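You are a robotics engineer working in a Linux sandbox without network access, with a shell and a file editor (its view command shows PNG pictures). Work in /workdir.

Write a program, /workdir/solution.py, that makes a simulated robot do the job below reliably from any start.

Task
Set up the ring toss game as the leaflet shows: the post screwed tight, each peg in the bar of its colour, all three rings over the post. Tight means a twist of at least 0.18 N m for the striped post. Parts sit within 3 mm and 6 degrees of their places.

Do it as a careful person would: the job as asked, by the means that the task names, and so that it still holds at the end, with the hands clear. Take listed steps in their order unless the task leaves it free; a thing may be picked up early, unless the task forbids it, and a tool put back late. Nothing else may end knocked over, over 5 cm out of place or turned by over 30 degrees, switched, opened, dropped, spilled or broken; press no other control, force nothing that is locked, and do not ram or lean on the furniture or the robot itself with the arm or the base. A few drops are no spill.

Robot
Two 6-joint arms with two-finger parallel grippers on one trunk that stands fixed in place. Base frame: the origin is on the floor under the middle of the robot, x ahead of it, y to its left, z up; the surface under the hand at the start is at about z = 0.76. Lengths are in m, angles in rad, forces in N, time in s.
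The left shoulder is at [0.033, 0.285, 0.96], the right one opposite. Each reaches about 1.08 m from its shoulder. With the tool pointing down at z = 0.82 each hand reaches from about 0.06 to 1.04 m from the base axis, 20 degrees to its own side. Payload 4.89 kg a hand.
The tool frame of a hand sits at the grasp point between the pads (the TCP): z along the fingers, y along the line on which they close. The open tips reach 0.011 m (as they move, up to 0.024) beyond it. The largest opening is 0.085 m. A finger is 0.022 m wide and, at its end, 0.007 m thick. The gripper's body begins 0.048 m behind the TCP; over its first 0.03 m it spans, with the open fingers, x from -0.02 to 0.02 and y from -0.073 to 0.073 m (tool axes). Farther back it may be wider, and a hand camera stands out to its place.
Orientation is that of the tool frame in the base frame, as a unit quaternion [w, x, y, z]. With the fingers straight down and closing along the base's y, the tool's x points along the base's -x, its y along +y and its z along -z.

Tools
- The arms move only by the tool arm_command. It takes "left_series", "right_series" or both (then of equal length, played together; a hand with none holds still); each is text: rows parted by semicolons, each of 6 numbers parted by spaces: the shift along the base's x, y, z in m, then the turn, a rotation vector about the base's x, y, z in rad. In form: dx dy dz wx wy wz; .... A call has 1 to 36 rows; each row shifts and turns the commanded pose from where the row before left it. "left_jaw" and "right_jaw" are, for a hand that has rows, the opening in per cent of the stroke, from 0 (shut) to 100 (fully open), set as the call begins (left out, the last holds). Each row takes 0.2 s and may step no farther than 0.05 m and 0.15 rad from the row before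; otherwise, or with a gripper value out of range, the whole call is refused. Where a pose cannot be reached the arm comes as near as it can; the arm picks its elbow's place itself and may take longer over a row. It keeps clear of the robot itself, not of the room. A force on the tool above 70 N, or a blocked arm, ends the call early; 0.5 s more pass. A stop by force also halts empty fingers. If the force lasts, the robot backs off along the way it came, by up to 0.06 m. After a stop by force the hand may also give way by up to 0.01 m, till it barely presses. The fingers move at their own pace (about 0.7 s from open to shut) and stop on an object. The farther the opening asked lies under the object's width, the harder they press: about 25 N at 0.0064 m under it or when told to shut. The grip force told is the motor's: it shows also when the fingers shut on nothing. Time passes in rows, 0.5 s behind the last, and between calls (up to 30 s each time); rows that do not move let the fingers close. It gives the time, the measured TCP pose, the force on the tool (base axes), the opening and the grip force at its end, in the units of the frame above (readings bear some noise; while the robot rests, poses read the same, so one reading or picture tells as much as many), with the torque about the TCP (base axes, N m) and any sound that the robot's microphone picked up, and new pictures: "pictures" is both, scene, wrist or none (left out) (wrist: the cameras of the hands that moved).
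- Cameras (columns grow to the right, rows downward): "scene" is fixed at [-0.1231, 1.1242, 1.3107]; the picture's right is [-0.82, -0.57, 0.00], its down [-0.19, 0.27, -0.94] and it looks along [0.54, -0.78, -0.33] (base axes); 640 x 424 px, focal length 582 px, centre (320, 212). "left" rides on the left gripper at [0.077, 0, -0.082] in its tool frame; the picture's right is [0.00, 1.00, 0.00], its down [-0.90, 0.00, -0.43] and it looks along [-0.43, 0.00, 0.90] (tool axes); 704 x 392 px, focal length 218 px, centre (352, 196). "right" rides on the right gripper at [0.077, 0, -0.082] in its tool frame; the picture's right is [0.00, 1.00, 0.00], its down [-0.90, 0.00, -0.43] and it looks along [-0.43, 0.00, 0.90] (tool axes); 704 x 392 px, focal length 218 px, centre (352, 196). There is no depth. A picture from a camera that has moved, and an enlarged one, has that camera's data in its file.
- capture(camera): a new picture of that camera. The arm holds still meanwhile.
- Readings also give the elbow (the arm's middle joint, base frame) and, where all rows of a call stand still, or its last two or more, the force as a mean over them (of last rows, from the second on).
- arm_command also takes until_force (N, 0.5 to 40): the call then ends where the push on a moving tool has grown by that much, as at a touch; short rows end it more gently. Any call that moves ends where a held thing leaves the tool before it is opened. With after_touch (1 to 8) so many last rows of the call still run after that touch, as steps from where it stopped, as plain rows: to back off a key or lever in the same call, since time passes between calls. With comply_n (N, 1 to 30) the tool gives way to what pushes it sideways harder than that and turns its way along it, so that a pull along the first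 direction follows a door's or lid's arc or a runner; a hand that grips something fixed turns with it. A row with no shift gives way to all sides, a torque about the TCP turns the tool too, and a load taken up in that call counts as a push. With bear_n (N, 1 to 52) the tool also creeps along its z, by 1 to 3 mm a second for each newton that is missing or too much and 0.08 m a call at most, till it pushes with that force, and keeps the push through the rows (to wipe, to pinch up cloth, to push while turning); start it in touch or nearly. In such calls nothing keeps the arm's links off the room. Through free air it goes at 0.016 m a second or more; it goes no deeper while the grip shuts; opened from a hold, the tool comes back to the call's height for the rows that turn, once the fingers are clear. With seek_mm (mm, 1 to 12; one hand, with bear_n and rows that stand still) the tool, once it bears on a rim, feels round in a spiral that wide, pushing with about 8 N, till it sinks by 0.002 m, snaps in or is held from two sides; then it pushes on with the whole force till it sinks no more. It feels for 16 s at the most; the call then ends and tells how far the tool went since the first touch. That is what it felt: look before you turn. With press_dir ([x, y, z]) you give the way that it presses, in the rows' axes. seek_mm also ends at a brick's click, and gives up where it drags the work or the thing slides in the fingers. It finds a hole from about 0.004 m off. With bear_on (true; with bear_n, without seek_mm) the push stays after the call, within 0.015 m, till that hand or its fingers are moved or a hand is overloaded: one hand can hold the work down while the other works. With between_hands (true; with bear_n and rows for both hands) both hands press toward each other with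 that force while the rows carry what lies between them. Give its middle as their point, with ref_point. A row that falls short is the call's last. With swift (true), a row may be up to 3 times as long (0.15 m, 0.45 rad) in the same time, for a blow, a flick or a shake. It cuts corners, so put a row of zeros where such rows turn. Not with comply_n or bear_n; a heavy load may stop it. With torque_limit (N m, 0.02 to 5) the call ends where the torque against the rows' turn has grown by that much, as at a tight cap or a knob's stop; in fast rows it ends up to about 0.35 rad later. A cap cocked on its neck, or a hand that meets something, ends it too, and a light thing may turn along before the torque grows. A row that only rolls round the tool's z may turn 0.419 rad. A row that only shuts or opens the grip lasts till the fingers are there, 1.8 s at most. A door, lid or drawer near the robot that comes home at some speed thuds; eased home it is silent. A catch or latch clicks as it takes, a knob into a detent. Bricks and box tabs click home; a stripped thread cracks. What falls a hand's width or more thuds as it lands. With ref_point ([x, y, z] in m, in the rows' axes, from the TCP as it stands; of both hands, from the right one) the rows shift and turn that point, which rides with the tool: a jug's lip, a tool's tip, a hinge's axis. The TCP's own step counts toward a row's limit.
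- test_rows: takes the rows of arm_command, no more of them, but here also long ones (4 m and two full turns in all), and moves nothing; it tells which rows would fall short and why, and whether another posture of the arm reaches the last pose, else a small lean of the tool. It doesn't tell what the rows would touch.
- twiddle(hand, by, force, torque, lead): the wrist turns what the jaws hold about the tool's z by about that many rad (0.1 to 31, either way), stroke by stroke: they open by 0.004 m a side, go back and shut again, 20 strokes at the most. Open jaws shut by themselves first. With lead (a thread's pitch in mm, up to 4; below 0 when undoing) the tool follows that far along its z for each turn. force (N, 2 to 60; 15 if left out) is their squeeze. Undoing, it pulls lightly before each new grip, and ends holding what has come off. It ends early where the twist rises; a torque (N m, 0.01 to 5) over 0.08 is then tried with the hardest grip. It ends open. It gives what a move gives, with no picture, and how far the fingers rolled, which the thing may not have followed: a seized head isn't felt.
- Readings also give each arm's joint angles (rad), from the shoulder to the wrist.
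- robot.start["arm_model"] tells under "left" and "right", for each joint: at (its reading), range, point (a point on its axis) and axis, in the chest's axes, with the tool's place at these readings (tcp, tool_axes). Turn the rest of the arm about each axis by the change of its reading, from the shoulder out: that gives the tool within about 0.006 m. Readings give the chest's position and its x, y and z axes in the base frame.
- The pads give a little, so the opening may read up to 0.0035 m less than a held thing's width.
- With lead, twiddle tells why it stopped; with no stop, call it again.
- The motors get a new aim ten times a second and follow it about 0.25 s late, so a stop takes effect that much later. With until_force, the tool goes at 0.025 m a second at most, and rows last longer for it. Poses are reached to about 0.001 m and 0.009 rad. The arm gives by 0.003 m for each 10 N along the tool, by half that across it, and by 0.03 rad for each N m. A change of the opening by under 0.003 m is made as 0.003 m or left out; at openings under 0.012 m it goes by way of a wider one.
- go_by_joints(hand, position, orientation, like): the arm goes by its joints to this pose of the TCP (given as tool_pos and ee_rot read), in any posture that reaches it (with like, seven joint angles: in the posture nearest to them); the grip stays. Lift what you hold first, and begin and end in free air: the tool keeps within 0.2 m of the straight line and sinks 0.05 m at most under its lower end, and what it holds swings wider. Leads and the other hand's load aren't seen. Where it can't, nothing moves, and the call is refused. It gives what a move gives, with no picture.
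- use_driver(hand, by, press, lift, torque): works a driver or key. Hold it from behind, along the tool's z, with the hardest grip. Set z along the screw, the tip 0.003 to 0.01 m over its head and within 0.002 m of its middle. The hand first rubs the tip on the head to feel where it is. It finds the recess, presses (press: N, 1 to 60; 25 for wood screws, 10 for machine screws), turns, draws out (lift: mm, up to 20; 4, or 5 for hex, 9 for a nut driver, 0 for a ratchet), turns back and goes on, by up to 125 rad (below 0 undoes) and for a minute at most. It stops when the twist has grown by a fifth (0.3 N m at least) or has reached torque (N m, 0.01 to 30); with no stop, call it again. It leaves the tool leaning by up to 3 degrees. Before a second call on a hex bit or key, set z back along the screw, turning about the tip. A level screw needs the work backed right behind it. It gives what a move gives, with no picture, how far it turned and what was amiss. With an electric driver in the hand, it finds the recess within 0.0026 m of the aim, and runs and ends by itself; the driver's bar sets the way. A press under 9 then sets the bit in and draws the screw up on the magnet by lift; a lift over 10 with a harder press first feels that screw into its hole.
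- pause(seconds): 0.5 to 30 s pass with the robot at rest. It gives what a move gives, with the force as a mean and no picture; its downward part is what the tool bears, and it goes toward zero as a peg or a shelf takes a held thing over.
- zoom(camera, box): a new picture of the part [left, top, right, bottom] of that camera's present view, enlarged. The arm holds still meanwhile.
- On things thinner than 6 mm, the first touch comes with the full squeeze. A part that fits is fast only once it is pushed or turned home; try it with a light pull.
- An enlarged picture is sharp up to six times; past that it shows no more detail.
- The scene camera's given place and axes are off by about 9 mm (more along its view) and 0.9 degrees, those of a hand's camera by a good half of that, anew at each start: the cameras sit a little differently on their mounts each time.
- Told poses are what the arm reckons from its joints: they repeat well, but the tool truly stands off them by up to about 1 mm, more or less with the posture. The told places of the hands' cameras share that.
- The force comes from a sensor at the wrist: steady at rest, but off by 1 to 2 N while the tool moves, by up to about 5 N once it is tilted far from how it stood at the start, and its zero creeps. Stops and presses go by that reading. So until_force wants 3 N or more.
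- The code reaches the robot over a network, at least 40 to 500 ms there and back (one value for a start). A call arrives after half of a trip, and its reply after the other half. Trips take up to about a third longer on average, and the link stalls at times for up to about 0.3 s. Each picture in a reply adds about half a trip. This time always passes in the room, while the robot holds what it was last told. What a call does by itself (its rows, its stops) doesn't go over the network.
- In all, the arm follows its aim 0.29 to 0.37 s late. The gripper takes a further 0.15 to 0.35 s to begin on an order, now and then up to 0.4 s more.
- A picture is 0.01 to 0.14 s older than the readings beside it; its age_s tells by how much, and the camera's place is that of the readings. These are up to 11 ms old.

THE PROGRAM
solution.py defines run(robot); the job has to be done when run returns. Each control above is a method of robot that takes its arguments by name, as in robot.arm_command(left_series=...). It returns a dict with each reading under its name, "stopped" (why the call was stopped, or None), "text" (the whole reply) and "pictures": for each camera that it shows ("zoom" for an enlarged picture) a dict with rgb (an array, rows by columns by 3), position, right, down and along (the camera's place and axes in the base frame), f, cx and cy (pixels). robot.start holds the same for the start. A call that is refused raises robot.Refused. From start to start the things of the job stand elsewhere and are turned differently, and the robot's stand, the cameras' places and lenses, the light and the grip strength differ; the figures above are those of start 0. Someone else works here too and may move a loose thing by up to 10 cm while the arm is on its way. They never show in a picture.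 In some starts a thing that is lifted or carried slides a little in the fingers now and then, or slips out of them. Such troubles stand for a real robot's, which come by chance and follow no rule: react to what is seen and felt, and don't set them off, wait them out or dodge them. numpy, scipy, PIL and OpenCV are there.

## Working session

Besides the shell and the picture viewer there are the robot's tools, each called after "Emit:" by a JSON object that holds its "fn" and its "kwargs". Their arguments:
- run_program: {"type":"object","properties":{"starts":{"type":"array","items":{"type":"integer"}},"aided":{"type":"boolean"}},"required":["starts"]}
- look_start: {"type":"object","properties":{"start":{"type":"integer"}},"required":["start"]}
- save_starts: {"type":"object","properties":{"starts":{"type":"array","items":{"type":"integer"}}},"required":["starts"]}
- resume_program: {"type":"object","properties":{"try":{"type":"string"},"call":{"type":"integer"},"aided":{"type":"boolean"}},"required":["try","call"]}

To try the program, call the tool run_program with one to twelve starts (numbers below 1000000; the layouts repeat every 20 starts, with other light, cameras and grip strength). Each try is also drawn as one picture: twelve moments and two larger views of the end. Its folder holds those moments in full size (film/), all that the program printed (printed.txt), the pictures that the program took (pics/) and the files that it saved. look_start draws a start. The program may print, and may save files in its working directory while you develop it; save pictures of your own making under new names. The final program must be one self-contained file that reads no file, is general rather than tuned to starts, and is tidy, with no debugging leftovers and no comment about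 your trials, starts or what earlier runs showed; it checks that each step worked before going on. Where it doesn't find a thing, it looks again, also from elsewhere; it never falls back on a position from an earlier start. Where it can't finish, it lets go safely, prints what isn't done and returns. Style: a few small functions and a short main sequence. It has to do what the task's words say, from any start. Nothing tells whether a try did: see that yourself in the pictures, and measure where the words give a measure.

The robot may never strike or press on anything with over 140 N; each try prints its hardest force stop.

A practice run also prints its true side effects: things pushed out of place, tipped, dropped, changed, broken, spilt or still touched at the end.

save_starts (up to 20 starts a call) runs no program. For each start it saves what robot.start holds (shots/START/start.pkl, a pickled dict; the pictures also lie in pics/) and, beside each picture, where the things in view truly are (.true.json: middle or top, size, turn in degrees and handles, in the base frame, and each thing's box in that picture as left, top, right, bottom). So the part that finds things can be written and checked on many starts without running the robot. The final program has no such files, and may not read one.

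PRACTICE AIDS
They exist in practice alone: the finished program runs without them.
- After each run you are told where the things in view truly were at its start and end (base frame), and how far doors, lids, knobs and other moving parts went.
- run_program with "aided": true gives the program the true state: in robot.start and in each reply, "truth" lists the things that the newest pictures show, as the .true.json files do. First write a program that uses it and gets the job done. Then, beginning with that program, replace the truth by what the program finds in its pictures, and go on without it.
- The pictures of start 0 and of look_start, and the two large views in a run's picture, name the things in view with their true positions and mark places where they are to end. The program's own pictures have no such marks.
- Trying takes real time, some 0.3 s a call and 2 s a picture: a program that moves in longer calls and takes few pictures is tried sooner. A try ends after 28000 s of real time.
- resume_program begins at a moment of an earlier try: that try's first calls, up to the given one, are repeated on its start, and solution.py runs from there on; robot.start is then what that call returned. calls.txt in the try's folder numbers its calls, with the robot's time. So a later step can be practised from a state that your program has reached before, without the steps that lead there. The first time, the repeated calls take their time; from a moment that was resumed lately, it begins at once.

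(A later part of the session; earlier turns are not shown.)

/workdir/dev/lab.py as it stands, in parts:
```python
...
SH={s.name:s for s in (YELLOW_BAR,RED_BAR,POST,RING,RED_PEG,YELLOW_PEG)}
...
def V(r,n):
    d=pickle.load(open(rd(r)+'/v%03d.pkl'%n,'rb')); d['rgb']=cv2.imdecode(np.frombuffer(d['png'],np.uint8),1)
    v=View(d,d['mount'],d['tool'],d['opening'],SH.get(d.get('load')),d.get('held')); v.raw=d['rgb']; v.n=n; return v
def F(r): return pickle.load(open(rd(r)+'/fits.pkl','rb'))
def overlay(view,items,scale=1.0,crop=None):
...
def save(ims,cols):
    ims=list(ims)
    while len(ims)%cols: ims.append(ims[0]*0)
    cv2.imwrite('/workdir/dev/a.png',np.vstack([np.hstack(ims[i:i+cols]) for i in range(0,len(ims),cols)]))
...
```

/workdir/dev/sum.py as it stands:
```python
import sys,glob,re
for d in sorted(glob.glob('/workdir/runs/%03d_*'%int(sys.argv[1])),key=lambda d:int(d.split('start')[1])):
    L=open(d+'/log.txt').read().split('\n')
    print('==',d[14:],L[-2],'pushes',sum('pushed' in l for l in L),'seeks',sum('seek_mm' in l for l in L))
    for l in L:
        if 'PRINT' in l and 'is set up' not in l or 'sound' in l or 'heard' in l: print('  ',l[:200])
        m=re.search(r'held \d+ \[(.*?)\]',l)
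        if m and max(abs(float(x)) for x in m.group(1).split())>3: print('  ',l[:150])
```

Emit:
{"fn": "run_program", "kwargs": {"starts": [20,21,22,24,26,29,32,34]}}

```text
start 20: the program ran to its end; ended at 849 s after 296 calls; force stops 0; side effects: none; picture: runs/015_start20/film.png
truly, at the start (base frame, m): yellow base bar middle [0.64, 0.038, 0.777], turned 171.0 degrees; red cross bar middle [0.642, 0.409, 0.78], turned -49.0 degrees; red peg middle [0.577, -0.166, 0.818], turned -90.0 degrees; yellow peg middle [0.577, -0.232, 0.818], turned -90.0 degrees; yellow peg middle [0.577, -0.298, 0.818], turned -90.0 degrees; red peg middle [0.577, -0.364, 0.818], turned -90.0 degrees; lifebuoy ring middle [0.708, 0.483, 0.777], turned -91.0 degrees; lifebuoy ring middle [0.726, -0.195, 0.777], turned -155.0 degrees; lifebuoy ring middle [0.699, -0.408, 0.776], turned 112.0 degrees; striped post middle [0.574, 0.341, 0.828], turned -91.0 degrees; peg board middle [0.662, -0.265, 0.774], turned -90.0 degrees; bar board middle [0.642, 0.409, 0.771], turned -91.0 degrees; striped menu card middle [0.877, -0.404, 0.799], turned -121.0 degrees; wrapped lifebuoy biscuit middle [0.894, -0.537, 0.831], turned -119.0 degrees; wrapped lifebuoy biscuit middle [0.895, -0.536, 0.813], turned -122.0 degrees; wrapped whale biscuit middle [0.954, -0.435, 0.831], turned -119.0 degrees
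truly, at the end (base frame, m): yellow base bar middle [0.639, 0.038, 0.778], turned 170.0 degrees; red cross bar middle [0.639, 0.038, 0.771], turned -54.0 degrees; red peg middle [0.713, -0.064, 0.811], turned -83.0 degrees; yellow peg middle [0.537, -0.035, 0.812], turned -38.0 degrees; yellow peg middle [0.742, 0.111, 0.812], turned -161.0 degrees; red peg middle [0.565, 0.14, 0.811], turned -83.0 degrees; lifebuoy ring middle [0.639, 0.04, 0.825], turned -82.0 degrees; lifebuoy ring middle [0.64, 0.038, 0.791], turned -129.0 degrees; lifebuoy ring middle [0.639, 0.039, 0.808], turned 143.0 degrees; striped post middle [0.639, 0.038, 0.841], turned -97.0 degrees; bar board middle [0.642, 0.409, 0.771], turned -91.0 degrees; peg board middle [0.662, -0.265, 0.774], turned -90.0 degrees; side plate middle [0.63, -0.69, 0.77], turned -90.0 degrees; wrapped whale biscuit middle [0.847, 0.597, 0.813], turned -54.0 degrees; side plate middle [0.63, 0.79, 0.77], turned -90.0 degrees; wrapped whale biscuit middle [0.849, 0.598, 0.795], turned -56.0 degrees
The game is set up.

start 21: the program ran to its end; ended at 797 s after 306 calls; force stops 0; side effects: none; picture: runs/015_start21/film.png
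truly, at the start (base frame, m): yellow base bar middle [0.71, 0.089, 0.777], turned 172.0 degrees; red cross bar middle [0.686, 0.428, 0.78], turned -48.0 degrees; red peg middle [0.63, -0.119, 0.818], turned -90.0 degrees; yellow peg middle [0.63, -0.185, 0.818], turned -90.0 degrees; yellow peg middle [0.63, -0.251, 0.818], turned -90.0 degrees; red peg middle [0.63, -0.317, 0.818], turned -90.0 degrees; lifebuoy ring middle [0.75, 0.503, 0.777], turned -90.0 degrees; lifebuoy ring middle [0.744, -0.181, 0.777], turned -105.0 degrees; lifebuoy ring middle [0.766, -0.36, 0.776], turned 23.0 degrees; striped post middle [0.62, 0.358, 0.828], turned -90.0 degrees; peg board middle [0.715, -0.218, 0.774], turned -90.0 degrees; bar board middle [0.686, 0.428, 0.771], turned -90.0 degrees
truly, at the end (base frame, m): yellow base bar middle [0.71, 0.086, 0.778], turned 172.0 degrees; red cross bar middle [0.709, 0.086, 0.771], turned -53.0 degrees; red peg middle [0.785, -0.015, 0.811], turned -84.0 degrees; yellow peg middle [0.608, 0.011, 0.812], turned -39.0 degrees; yellow peg middle [0.811, 0.161, 0.812], turned 7.0 degrees; red peg middle [0.634, 0.187, 0.811], turned -84.0 degrees; lifebuoy ring middle [0.71, 0.086, 0.808], turned -60.0 degrees; lifebuoy ring middle [0.708, 0.086, 0.791], turned -84.0 degrees; lifebuoy ring middle [0.71, 0.085, 0.825], turned 19.0 degrees; striped post middle [0.71, 0.086, 0.841], turned -103.0 degrees; bar board middle [0.686, 0.428, 0.771], turned -90.0 degrees; peg board middle [0.715, -0.218, 0.774], turned -90.0 degrees; wrapped whale biscuit middle [0.898, 0.647, 0.813], turned -54.0 degrees; side plate middle [0.68, -0.64, 0.77], turned -90.0 degrees; wrapped whale biscuit middle [0.9, 0.647, 0.795], turned -56.0 degrees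; striped menu card middle [0.927, -0.354, 0.799], turned -121.0 degrees
The game is set up.

start 22: the program ran to its end; ended at 845 s after 329 calls; force stops 0; side effects: none; picture: runs/015_start22/film.png
truly, at the start (base frame, m): yellow base bar middle [0.71, -0.083, 0.777], turned -91.0 degrees; red cross bar middle [0.694, 0.231, 0.78], turned -51.0 degrees; red peg middle [0.614, -0.272, 0.818], turned -91.0 degrees; yellow peg middle [0.613, -0.338, 0.818], turned -91.0 degrees; yellow peg middle [0.611, -0.404, 0.818], turned -91.0 degrees; red peg middle [0.61, -0.47, 0.818], turned -91.0 degrees; lifebuoy ring middle [0.763, 0.302, 0.777], turned -93.0 degrees; lifebuoy ring middle [0.763, -0.339, 0.777], turned 69.0 degrees; lifebuoy ring middle [0.763, -0.485, 0.777], turned -179.0 degrees; striped post middle [0.624, 0.165, 0.828], turned -93.0 degrees; peg board middle [0.697, -0.373, 0.774], turned -91.0 degrees; bar board middle [0.694, 0.231, 0.771], turned -93.0 degrees
truly, at the end (base frame, m): yellow base bar middle [0.711, -0.082, 0.778], turned -93.0 degrees; red cross bar middle [0.71, -0.082, 0.771], turned 43.0 degrees; red peg middle [0.618, -0.168, 0.811], turned -93.0 degrees; yellow peg middle [0.626, 0.011, 0.812], turned -50.0 degrees; yellow peg middle [0.795, -0.175, 0.812], turned -58.0 degrees; red peg middle [0.803, 0.003, 0.811], turned -94.0 degrees; lifebuoy ring middle [0.71, -0.082, 0.808], turned -129.0 degrees; lifebuoy ring middle [0.71, -0.083, 0.791], turned 102.0 degrees; lifebuoy ring middle [0.711, -0.083, 0.825], turned 176.0 degrees; striped post middle [0.711, -0.082, 0.841], turned -151.0 degrees; bar board middle [0.694, 0.231, 0.771], turned -93.0 degrees; peg board middle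 [0.697, -0.373, 0.774], turned -91.0 degrees; side plate middle [0.68, -0.79, 0.77], turned -90.0 degrees; wrapped whale biscuit middle [0.897, 0.497, 0.813], turned -54.0 degrees; striped menu card middle [0.927, -0.504, 0.799], turned -121.0 degrees; wrapped lifebuoy biscuit middle [0.944, -0.637, 0.831], turned -119.0 degrees
A step failed: the ring does not go down into its place.
The game is set up.

start 24: the program ran to its end; ended at 872 s after 321 calls; force stops 0; side effects: none; picture: runs/015_start24/film.png
truly, at the start (base frame, m): yellow base bar middle [0.776, 0.024, 0.777], turned -94.0 degrees; red cross bar middle [0.756, 0.313, 0.78], turned -47.0 degrees; red peg middle [0.669, -0.205, 0.818], turned -89.0 degrees; yellow peg middle [0.67, -0.271, 0.818], turned -89.0 degrees; yellow peg middle [0.67, -0.337, 0.818], turned -89.0 degrees; red peg middle [0.671, -0.403, 0.818], turned -89.0 degrees; lifebuoy ring middle [0.819, 0.388, 0.777], turned -89.0 degrees; lifebuoy ring middle [0.794, -0.275, 0.777], turned 155.0 degrees; lifebuoy ring middle [0.774, -0.401, 0.777], turned -176.0 degrees; striped post middle [0.691, 0.242, 0.828], turned -89.0 degrees; peg board middle [0.755, -0.303, 0.774], turned -89.0 degrees; bar board middle [0.756, 0.313, 0.771], turned -89.0 degrees
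truly, at the end (base frame, m): yellow base bar middle [0.774, 0.025, 0.778], turned -95.0 degrees; red cross bar middle [0.774, 0.025, 0.771], turned 40.0 degrees; red peg middle [0.678, -0.057, 0.811], turned -94.0 degrees; yellow peg middle [0.694, 0.122, 0.812], turned -139.0 degrees; yellow peg middle [0.855, -0.072, 0.812], turned -137.0 degrees; red peg middle [0.87, 0.106, 0.811], turned -152.0 degrees; lifebuoy ring middle [0.775, 0.026, 0.808], turned -126.0 degrees; lifebuoy ring middle [0.773, 0.024, 0.791], turned 175.0 degrees; lifebuoy ring middle [0.776, 0.024, 0.825], turned -177.0 degrees; striped post middle [0.774, 0.025, 0.841], turned -150.0 degrees; peg board middle [0.755, -0.303, 0.774], turned -89.0 degrees; bar board middle [0.756, 0.313, 0.771], turned -89.0 degrees; wrapped whale biscuit middle [0.947, 0.547, 0.813], turned -54.0 degrees; side plate middle [0.73, 0.74, 0.77], turned -90.0 degrees; wrapped whale biscuit middle [0.95, 0.547, 0.795], turned -56.0 degrees; striped menu card middle [0.977, -0.454, 0.799], turned -121.0 degrees
A step failed: something is in the left hand's way.
The game is set up.

start 26: the program ran to its end; ended at 875 s after 312 calls; force stops 0; side effects: none; picture: runs/015_start26/film.png
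truly, at the start (base frame, m): yellow base bar middle [0.618, -0.014, 0.777], turned -83.0 degrees; red cross bar middle [0.61, 0.322, 0.78], turned -47.0 degrees; red peg middle [0.533, -0.233, 0.818], turned -93.0 degrees; yellow peg middle [0.53, -0.299, 0.818], turned -93.0 degrees; yellow peg middle [0.526, -0.365, 0.818], turned -93.0 degrees; red peg middle [0.523, -0.431, 0.818], turned -93.0 degrees; lifebuoy ring middle [0.673, 0.397, 0.777], turned -89.0 degrees; lifebuoy ring middle [0.617, -0.23, 0.777], turned 161.0 degrees; lifebuoy ring middle [0.641, -0.42, 0.777], turned -138.0 degrees; striped post middle [0.545, 0.251, 0.828], turned -89.0 degrees; peg board middle [0.613, -0.336, 0.774], turned -93.0 degrees; bar board middle [0.61, 0.322, 0.771], turned -89.0 degrees; striped menu card middle [0.827, -0.454, 0.799], turned -121.0 degrees; ring toss leaflet middle [0.87, -0.02, 0.893], turned -90.0 degrees; wrapped lifebuoy biscuit middle [0.844, -0.587, 0.831], turned -119.0 degrees
truly, at the end (base frame, m): yellow base bar middle [0.618, -0.011, 0.778], turned -84.0 degrees; red cross bar middle [0.618, -0.011, 0.771], turned 52.0 degrees; red peg middle [0.54, -0.11, 0.811], turned -88.0 degrees; yellow peg middle [0.52, 0.069, 0.812], turned -143.0 degrees; yellow peg middle [0.716, -0.09, 0.812], turned -145.0 degrees; red peg middle [0.696, 0.088, 0.811], turned -87.0 degrees; lifebuoy ring middle [0.618, -0.012, 0.825], turned -78.0 degrees; lifebuoy ring middle [0.618, -0.011, 0.791], turned 127.0 degrees; lifebuoy ring middle [0.617, -0.012, 0.808], turned -100.0 degrees; striped post middle [0.618, -0.011, 0.841], turned -131.0 degrees; peg board middle [0.613, -0.336, 0.774], turned -93.0 degrees; bar board middle [0.61, 0.322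, 0.771], turned -89.0 degrees; wrapped whale biscuit middle [0.797, 0.547, 0.813], turned -54.0 degrees; side plate middle [0.58, -0.74, 0.77], turned -90.0 degrees; wrapped whale biscuit middle [0.8, 0.547, 0.795], turned -56.0 degrees; striped menu card middle [0.827, -0.454, 0.799], turned -121.0 degrees
The game is set up.

start 29: the program ran to its end; ended at 867 s after 311 calls; force stops 0; side effects: none; picture: runs/015_start29/film.png
truly, at the start (base frame, m): yellow base bar middle [0.71, 0.003, 0.777], turned -102.0 degrees; red cross bar middle [0.712, 0.315, 0.78], turned -48.0 degrees; red peg middle [0.624, -0.23, 0.818], turned -96.0 degrees; yellow peg middle [0.618, -0.296, 0.818], turned -96.0 degrees; yellow peg middle [0.612, -0.361, 0.818], turned -96.0 degrees; red peg middle [0.605, -0.427, 0.818], turned -96.0 degrees; lifebuoy ring middle [0.776, 0.39, 0.777], turned -90.0 degrees; lifebuoy ring middle [0.71, -0.259, 0.777], turned -167.0 degrees; lifebuoy ring middle [0.714, -0.447, 0.777], turned 134.0 degrees; striped post middle [0.646, 0.245, 0.828], turned -90.0 degrees; peg board middle [0.699, -0.337, 0.774], turned -96.0 degrees; bar board middle [0.712, 0.315, 0.771], turned -90.0 degrees; striped menu card middle [0.927, -0.454, 0.799], turned -121.0 degrees; ring toss leaflet middle [0.97, -0.02, 0.893], turned -90.0 degrees; wrapped lifebuoy biscuit middle [0.944, -0.587, 0.831], turned -119.0 degrees
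truly, at the end (base frame, m): yellow base bar middle [0.707, 0.003, 0.778], turned -103.0 degrees; red cross bar middle [0.707, 0.003, 0.771], turned 33.0 degrees; red peg middle [0.601, -0.065, 0.811], turned -94.0 degrees; yellow peg middle [0.639, 0.11, 0.812], turned -139.0 degrees; yellow peg middle [0.774, -0.103, 0.812], turned -139.0 degrees; red peg middle [0.812, 0.072, 0.811], turned -91.0 degrees; lifebuoy ring middle [0.707, 0.003, 0.808], turned -78.0 degrees; lifebuoy ring middle [0.708, 0.004, 0.791], turned -124.0 degrees; lifebuoy ring middle [0.708, 0.003, 0.825], turned 123.0 degrees; striped post middle [0.707, 0.003, 0.841], turned -140.0 degrees; peg board middle [0.699, -0.337, 0.774], turned -96.0 degrees; bar board middle [0.712, 0.315, 0.771], turned -90.0 degrees; wrapped whale biscuit middle [0.897, 0.547, 0.813], turned -54.0 degrees; side plate middle [0.68, 0.74, 0.77], turned -90.0 degrees; wrapped whale biscuit middle [0.9, 0.547, 0.795], turned -56.0 degrees; side plate middle [0.68, -0.74, 0.77], turned -90.0 degrees
A step failed: the ring slipped out of the fingers.
The game is set up.

start 32: the program ran to its end; ended at 943 s after 337 calls; force stops 0; side effects: none; picture: runs/015_start32/film.png
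truly, at the start (base frame, m): yellow base bar middle [0.764, 0.054, 0.777], turned -88.0 degrees; red cross bar middle [0.762, 0.365, 0.78], turned -48.0 degrees; red peg middle [0.682, -0.177, 0.818], turned -96.0 degrees; yellow peg middle [0.675, -0.242, 0.818], turned -96.0 degrees; yellow peg middle [0.668, -0.308, 0.818], turned -96.0 degrees; red peg middle [0.661, -0.373, 0.818], turned -96.0 degrees; lifebuoy ring middle [0.826, 0.44, 0.777], turned -90.0 degrees; lifebuoy ring middle [0.789, -0.185, 0.777], turned 35.0 degrees; lifebuoy ring middle [0.783, -0.378, 0.777], turned -62.0 degrees; striped post middle [0.696, 0.295, 0.828], turned -90.0 degrees; peg board middle [0.756, -0.284, 0.774], turned -96.0 degrees; bar board middle [0.762, 0.365, 0.771], turned -90.0 degrees
truly, at the end (base frame, m): yellow base bar middle [0.765, 0.057, 0.778], turned -89.0 degrees; red cross bar middle [0.765, 0.057, 0.771], turned 47.0 degrees; red peg middle [0.678, -0.035, 0.811], turned -95.0 degrees; yellow peg middle [0.674, 0.145, 0.812], turned -140.0 degrees; yellow peg middle [0.855, -0.031, 0.812], turned -155.0 degrees; red peg middle [0.851, 0.149, 0.811], turned -110.0 degrees; lifebuoy ring middle [0.763, 0.057, 0.808], turned -127.0 degrees; lifebuoy ring middle [0.764, 0.057, 0.791], turned 63.0 degrees; lifebuoy ring middle [0.766, 0.057, 0.825], turned -66.0 degrees; striped post middle [0.765, 0.057, 0.841], turned -137.0 degrees; peg board middle [0.756, -0.284, 0.774], turned -96.0 degrees; bar board middle [0.762, 0.365, 0.771], turned -90.0 degrees; side plate middle [0.73, 0.79, 0.77], turned -90.0 degrees; striped menu card middle [0.977, -0.404, 0.799], turned -121.0 degrees; side plate middle [0.73, -0.69, 0.77], turned -90.0 degrees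; wrapped whale biscuit middle [1.019, 0.501, 0.831], turned -53.0 degrees
A step failed: the ring does not go down into its place.
The game is set up.

start 34: the program ran to its end; ended at 1035 s after 370 calls; force stops 0; side effects: none; picture: runs/015_start34/film.png
truly, at the start (base frame, m): yellow base bar middle [0.744, 0.082, 0.777], turned -92.0 degrees; red cross bar middle [0.748, 0.409, 0.78], turned -50.0 degrees; red peg middle [0.655, -0.14, 0.818], turned -91.0 degrees; yellow peg middle [0.654, -0.206, 0.818], turned -91.0 degrees; yellow peg middle [0.652, -0.272, 0.818], turned -91.0 degrees; red peg middle [0.651, -0.338, 0.818], turned -91.0 degrees; lifebuoy ring middle [0.815, 0.482, 0.777], turned -92.0 degrees; lifebuoy ring middle [0.741, -0.141, 0.777], turned -153.0 degrees; lifebuoy ring middle [0.781, -0.34, 0.777], turned 14.0 degrees; striped post middle [0.679, 0.342, 0.828], turned -92.0 degrees; peg board middle [0.738, -0.241, 0.774], turned -91.0 degrees; bar board middle [0.748, 0.409, 0.771], turned -92.0 degrees
truly, at the end (base frame, m): yellow base bar middle [0.743, 0.086, 0.778], turned -92.0 degrees; red cross bar middle [0.743, 0.086, 0.771], turned 44.0 degrees; red peg middle [0.652, -0.001, 0.811], turned -93.0 degrees; yellow peg middle [0.658, 0.179, 0.812], turned -48.0 degrees; yellow peg middle [0.829, -0.006, 0.812], turned -140.0 degrees; red peg middle [0.835, 0.173, 0.811], turned -80.0 degrees; lifebuoy ring middle [0.744, 0.087, 0.808], turned -129.0 degrees; lifebuoy ring middle [0.744, 0.086, 0.791], turned 173.0 degrees; lifebuoy ring middle [0.744, 0.087, 0.825], turned 12.0 degrees; striped post middle [0.743, 0.086, 0.841], turned -140.0 degrees; peg board middle [0.738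, -0.241, 0.774], turned -91.0 degrees; bar board middle [0.748, 0.409, 0.771], turned -92.0 degrees; side plate middle [0.73, -0.64, 0.77], turned -90.0 degrees; wrapped whale biscuit middle [0.948, 0.647, 0.813], turned -54.0 degrees; side plate middle [0.73, 0.84, 0.77], turned -90.0 degrees; striped menu card middle [0.977, -0.354, 0.799], turned -121.0 degrees
A step failed: the ring does not go down into its place.
A step failed: the ring does not go down into its place.
A step failed: the ring does not go down into its place.
A step failed: the ring does not go down into its place.
The game is set up.
```

```bash
cd /workdir; cp -r src /tmp/src_v2; python3 dev/sum.py 15; for s in 22 24 29 32; do echo == $s; grep -B5 -A1 "PRINT A step" runs/015_start$s/log.txt | cut -c1-230; done; echo == 34; grep -B3 "PRINT A step" runs/015_start34/log.txt | cut -c1-200 | grep -v held
```

```text
== 015_start20 [296 848s] END 1092 pushes 3 seeks 0
== 015_start21 [306 797s] END 1043 pushes 4 seeks 1
== 015_start22 [329 845s] END 1176 pushes 5 seeks 0
   [127 428s]    held 40 [ 0.7 -0.   6.9 -0.  -0.  -0. ] [0.27 0.23 0.41 0.19 0.19 0.31 0.27 0.26 0.24]
   [256 684s] PRINT A step failed: the ring does not go down into its place.
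== 015_start24 [321 872s] END 1183 pushes 4 seeks 0
   [233 662s] PRINT A step failed: something is in the left hand's way.
== 015_start26 [312 875s] END 1198 pushes 3 seeks 2
== 015_start29 [311 867s] END 1209 pushes 3 seeks 1
   [198 594s]     arm_command r {} [0.7481, -0.2647, 0.9431] 0.0 [-1.1, -0.7, 0.1] 35.1 row 7 (right hand): the held thing left the tool; the commanded pose is now the measured one heard: thud
   [198 594s] PRINT A step failed: the ring slipped out of the fingers.
   [250 721s]    held 77 [-4.6 -0.5  0.1 -0.   0.   0.1] [0.45 0.28 0.45 0.44 0.19 0.17 0.27 0.18 0.22]
== 015_start32 [337 943s] END 1164 pushes 5 seeks 2
   [300 844s] PRINT A step failed: the ring does not go down into its place.
== 015_start34 [370 1035s] END 1226 pushes 5 seeks 2
   [219 665s] PRINT A step failed: the ring does not go down into its place.
   [227 680s] PRINT A step failed: the ring does not go down into its place.
   [235 694s] PRINT A step failed: the ring does not go down into its place.
   [243 709s] PRINT A step failed: the ring does not go down into its place.
== 22
[253 676s]    held 75 [ 0.3  1.  -1.4  0.  -0.  -0. ] [0.89 0.85 0.89 0.59 0.2  0.3  0.56 0.6  0.36]
[255 678s]    fit see_cross base [76] [ 0.7114 -0.0822  0.7827] [ 0.1  0.1  0.1 -0.   0.  -0. ] 0.84
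[255 678s]    held 76 [-0.  -0.1  0.1 -0.   0.   0. ] [0.87 0.84 0.86 0.55 0.18 0.28 0.52 0.58 0.35]
[255 678s]    seat [ 0.6857 -0.048   0.8259 -0.6049  0.5095  0.      0.8749] [   0.4    0.4 -112.8    0.4    0.1    0.3] [0.98  0.895]
[256 684s]     arm_command l {'until_force': 5} [0.6856, -0.0483, 0.832] 0.0192 [-1.4, -1.9, 1.9] 26.3 row 8 (left hand): TOUCH 
[256 684s] PRINT A step failed: the ring does not go down into its place.
[256 684s] hang_ring ring
== 24
[226 640s] hang_ring ring
[229 650s]    part ring 70 [0.8193 0.3884 0.7777] 0.0 [0.7  0.71]
[229 650s]    grip [ 0.7835  0.4012  0.7968 -0.7806  0.0856  0.      1.4618] 0.0149
[232 658s]    part ring 71 [0.8195 0.3884 0.7772] 0.0 [0.75 0.73]
[233 662s]     arm_command l {'until_force': 5} [0.7837, 0.4017, 0.8097] 0.0344 [0.0, -0.9, 0.6] 0.0 row 5 (left hand): TOUCH 
[233 662s] PRINT A step failed: something is in the left hand's way.
[239 674s] survey [0.4] ring [0.761 0.381 0.778]
== 29
[190 574s]    grip [ 0.7481 -0.2666  0.7965  0.7833  0.0586  0.     -1.4963] 0.0049
[193 583s]    part ring 60 [ 0.7106 -0.2607  0.7772] 0.0 [0.72 0.67]
[195 587s]    part ring 61 [ 0.7106 -0.2607  0.7773] 0.0 [0.69 0.64]
[196 590s]     arm_command r {'right_jaw': 0.0} [0.7478, -0.2648, 0.7974] 0.0202 [-0.8, -0.9, 1.6] 42.8  
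[198 594s]     arm_command r {} [0.7481, -0.2647, 0.9431] 0.0 [-1.1, -0.7, 0.1] 35.1 row 7 (right hand): the held thing left the tool; the commanded pose is now the measured one heard: thud
[198 594s] PRINT A step failed: the ring slipped out of the fingers.
[202 602s] survey [-0.27] ring [ 0.712 -0.261  0.777]; ring [ 0.714 -0.447  0.778]
== 32
[297 837s]    held 88 [-0.6  0.4 -1.1  0.   0.1 -0. ] [0.68 0.68 0.66 0.55 0.15 0.2  0.41 0.46 0.36]
[299 839s]    fit see_cross base [89] [0.7643 0.0572 0.7818] [-0.1  0.1  0.  -0.  -0.   0. ] 0.66
[299 839s]    held 89 [-0.  -0.   0.1  0.   0.   0. ] [0.69 0.71 0.64 0.53 0.12 0.2  0.42 0.48 0.34]
[299 839s]    seat [ 0.8067  0.0488  0.8425  0.7848  0.0169  0.     -1.5594] [  0.6   0.1 -96.8  -0.2   0.1   0.2] [-1.852  0.867]
[300 844s]     arm_command r {'until_force': 5} [0.8067, 0.0508, 0.8666] 0.02 [1.1, -0.8, 1.3] 26.4 row 5 (right hand): TOUCH 
[300 844s] PRINT A step failed: the ring does not go down into its place.
[300 844s] hang_ring ring
== 34
[218 660s]    seat [ 0.7729  0.0549  0.8079  0.6625 -0.4051  0.     -2.1272] [  -0.     0.5 -131.1    0.1   -0.1    0.1] [-2.585  0.759]
[219 665s]     arm_command r {'until_force': 5} [0.7733, 0.0565, 0.8662] 0.02 [-1.0, 1.1, 1.2] 24.0 row 4 (right hand): TOUCH 
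[219 665s] PRINT A step failed: the ring does not go down into its place.
--
[226 675s]    seat [ 0.7731  0.0552  0.8076  0.6616 -0.4055  0.     -2.1284] [   0.     0.1 -130.4   -0.3    0.3    0. ] [-2.588  0.758]
[227 680s]     arm_command r {'until_force': 5} [0.7739, 0.0575, 0.8669] 0.02 [-0.7, 1.1, 1.0] 23.6 row 4 (right hand): TOUCH 
[227 680s] PRINT A step failed: the ring does not go down into its place.
--
[234 689s]    seat [ 0.7734  0.0559  0.8076  0.6621 -0.4054  0.     -2.1279] [  -0.2    0.  -130.9   -0.2    0.4    0. ] [-2.588  0.759]
[235 694s]     arm_command r {'until_force': 5} [0.7741, 0.0572, 0.8662] 0.02 [-1.2, 1.2, 0.8] 23.8 row 4 (right hand): TOUCH 
[235 694s] PRINT A step failed: the ring does not go down into its place.
--
[242 704s]    seat [ 0.7735  0.0558  0.8077  0.6627 -0.4054  0.     -2.1277] [  -0.1   -0.4 -130.3   -0.2   -0.3    0.3] [-2.596  0.76 ]
[243 709s]     arm_command r {'until_force': 5} [0.7746, 0.0572, 0.8612] 0.02 [-1.0, 1.1, 1.5] 23.8 row 5 (right hand): TOUCH 
[243 709s] PRINT A step failed: the ring does not go down into its place.
```

```bash
cd /workdir; grep -B7 -A12 "held 40 " runs/015_start22/log.txt | cut -c1-200;  grep -A6 "held 77 " runs/015_start29/log.txt | cut -c1-200; cd dev; python3 - <<'E'
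from lab import *
ims=[]
for r,n in (('15/22',39),('15/22',40),('15/22',41),('15/29',77)):
    fs=[f for f in F(r) if n in f[3] and f[0] in('see_load','<listcomp>','see_part')]
    f=max(fs,key=lambda f:f[8])
    ims.append(overlay(V(r,n),[(SH[f[1]],f[7])],2.0,(700,500)))
save(ims,2)
E
```

```text
[115 403s] set_peg yellow peg
[117 409s]    part yellow peg 37 [ 0.6097 -0.4053  0.7894] 0.0 [0.91 0.91]
[117 409s]    grip [ 0.6097 -0.4053  0.8294  0.0003 -0.      0.     -0.7836] 0.0283
[120 415s]    part yellow peg 38 [ 0.6104 -0.4053  0.7891] 0.0 [0.84 0.82]
[122 419s]    part yellow peg 39 [ 0.6103 -0.4053  0.7891] 0.0 [0.75 0.62]
[123 421s]     arm_command r {'right_jaw': 0.0} [0.6112, -0.4038, 0.8293] 0.0201 [0.2, -0.2, 0.8] 27.0  
[127 428s]    fit see_cross base [40] [ 0.7087 -0.0835  0.7822] [0.8 0.6 0.3 0.1 0.  0.9] 0.76
[127 428s]    held 40 [ 0.7 -0.   6.9 -0.  -0.  -0. ] [0.27 0.23 0.41 0.19 0.19 0.31 0.27 0.26 0.24]
[129 430s]    fit see_cross base [41] [ 0.7087 -0.0837  0.7826] [-0.  -0.2  0.4  0.1  0.  -0.2] 0.76
[129 430s]    held 41 [-0.1  0.   0.3  0.   0.1 -0. ] [0.26 0.15 0.43 0.4  0.26 0.24 0.   0.28 0.24]
[131 432s]    fit see_cross base [42] [ 0.7087 -0.0838  0.7825] [ 0.  -0.1 -0.1  0.1  0.  -0.1] 0.74
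[131 432s]    held 42 [ 0. -0.  0. -0.  0.  0.] [0.35 0.18 0.46 0.42 0.36 0.27 0.   0.32 0.3 ]
[131 432s]    seat [ 0.7953 -0.1762  0.8287  0.0032  0.0028  0.     -0.0284] [ -0.   -0.1 -22.8  -0.2  -0.1   0.1] [-0.175  0.829]
[132 433s]     arm_command r {'until_force': 5} [0.7967, -0.1748, 0.8437] 0.0196 [0.2, -0.6, 1.2] 27.1 row 2 (right hand): TOUCH 
[133 435s]     arm_command r {'bear_n': 10} [0.7964, -0.175, 0.8354] 0.0196 [-0.2, -0.3, 0.7] 26.9  
[134 436s]     arm_command r {'bear_n': 13} [0.7967, -0.175, 0.8288] 0.0196 [-3.3, -0.9, 13.7] 26.5  
[142 451s]    fit see_cross base [43, 44] [ 0.7087 -0.0832  0.7825] [ 0.   0.6 -0.   0.   0.  -0.4] 0.63
[142 451s]    INSPECT yellow peg [ 0.   0.2  0.8  0.  -0.2  0. ] 0.76
[142 451s] set_peg red peg
[144 454s]    part red peg 45 [ 0.613  -0.2731  0.7893] 0.0 [0.9  0.91]
[250 721s]    held 77 [-4.6 -0.5  0.1 -0.   0.   0.1] [0.45 0.28 0.45 0.44 0.19 0.17 0.27 0.18 0.22]
[252 723s]    fit see_cross base [78] [0.7055 0.0036 0.7822] [-0.1 -0.2 -0.2 -0.  -0.  -0. ] 0.81
[252 723s]    held 78 [ 0.1  0.1 -0.1 -0.   0.   0. ] [0.43 0.25 0.45 0.43 0.21 0.14 0.27 0.16 0.23]
[252 723s]    seat [ 0.7412  0.0285  0.8306 -0.7124 -0.3303 -0.      2.0101] [   0.4    0.1 -113.8    0.2   -0.    -0.3] [2.351 0.687]
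[253 730s]     arm_command l {'until_force': 5} [0.7421, 0.0283, 0.8312] 0.018 [-0.9, 0.0, 0.8] 42.7 row 8 (left hand): TOUCH 
[260 746s]    fit see_cross base [79, 80] [0.7071 0.0041 0.7826] [ 1.6  0.5  0.3  0.   0.  -0.1] 0.56
[260 746s]    INSPECT ring [ 0.8  5.9  0.7 -0.1 -0.  -0. ] 0.69
```

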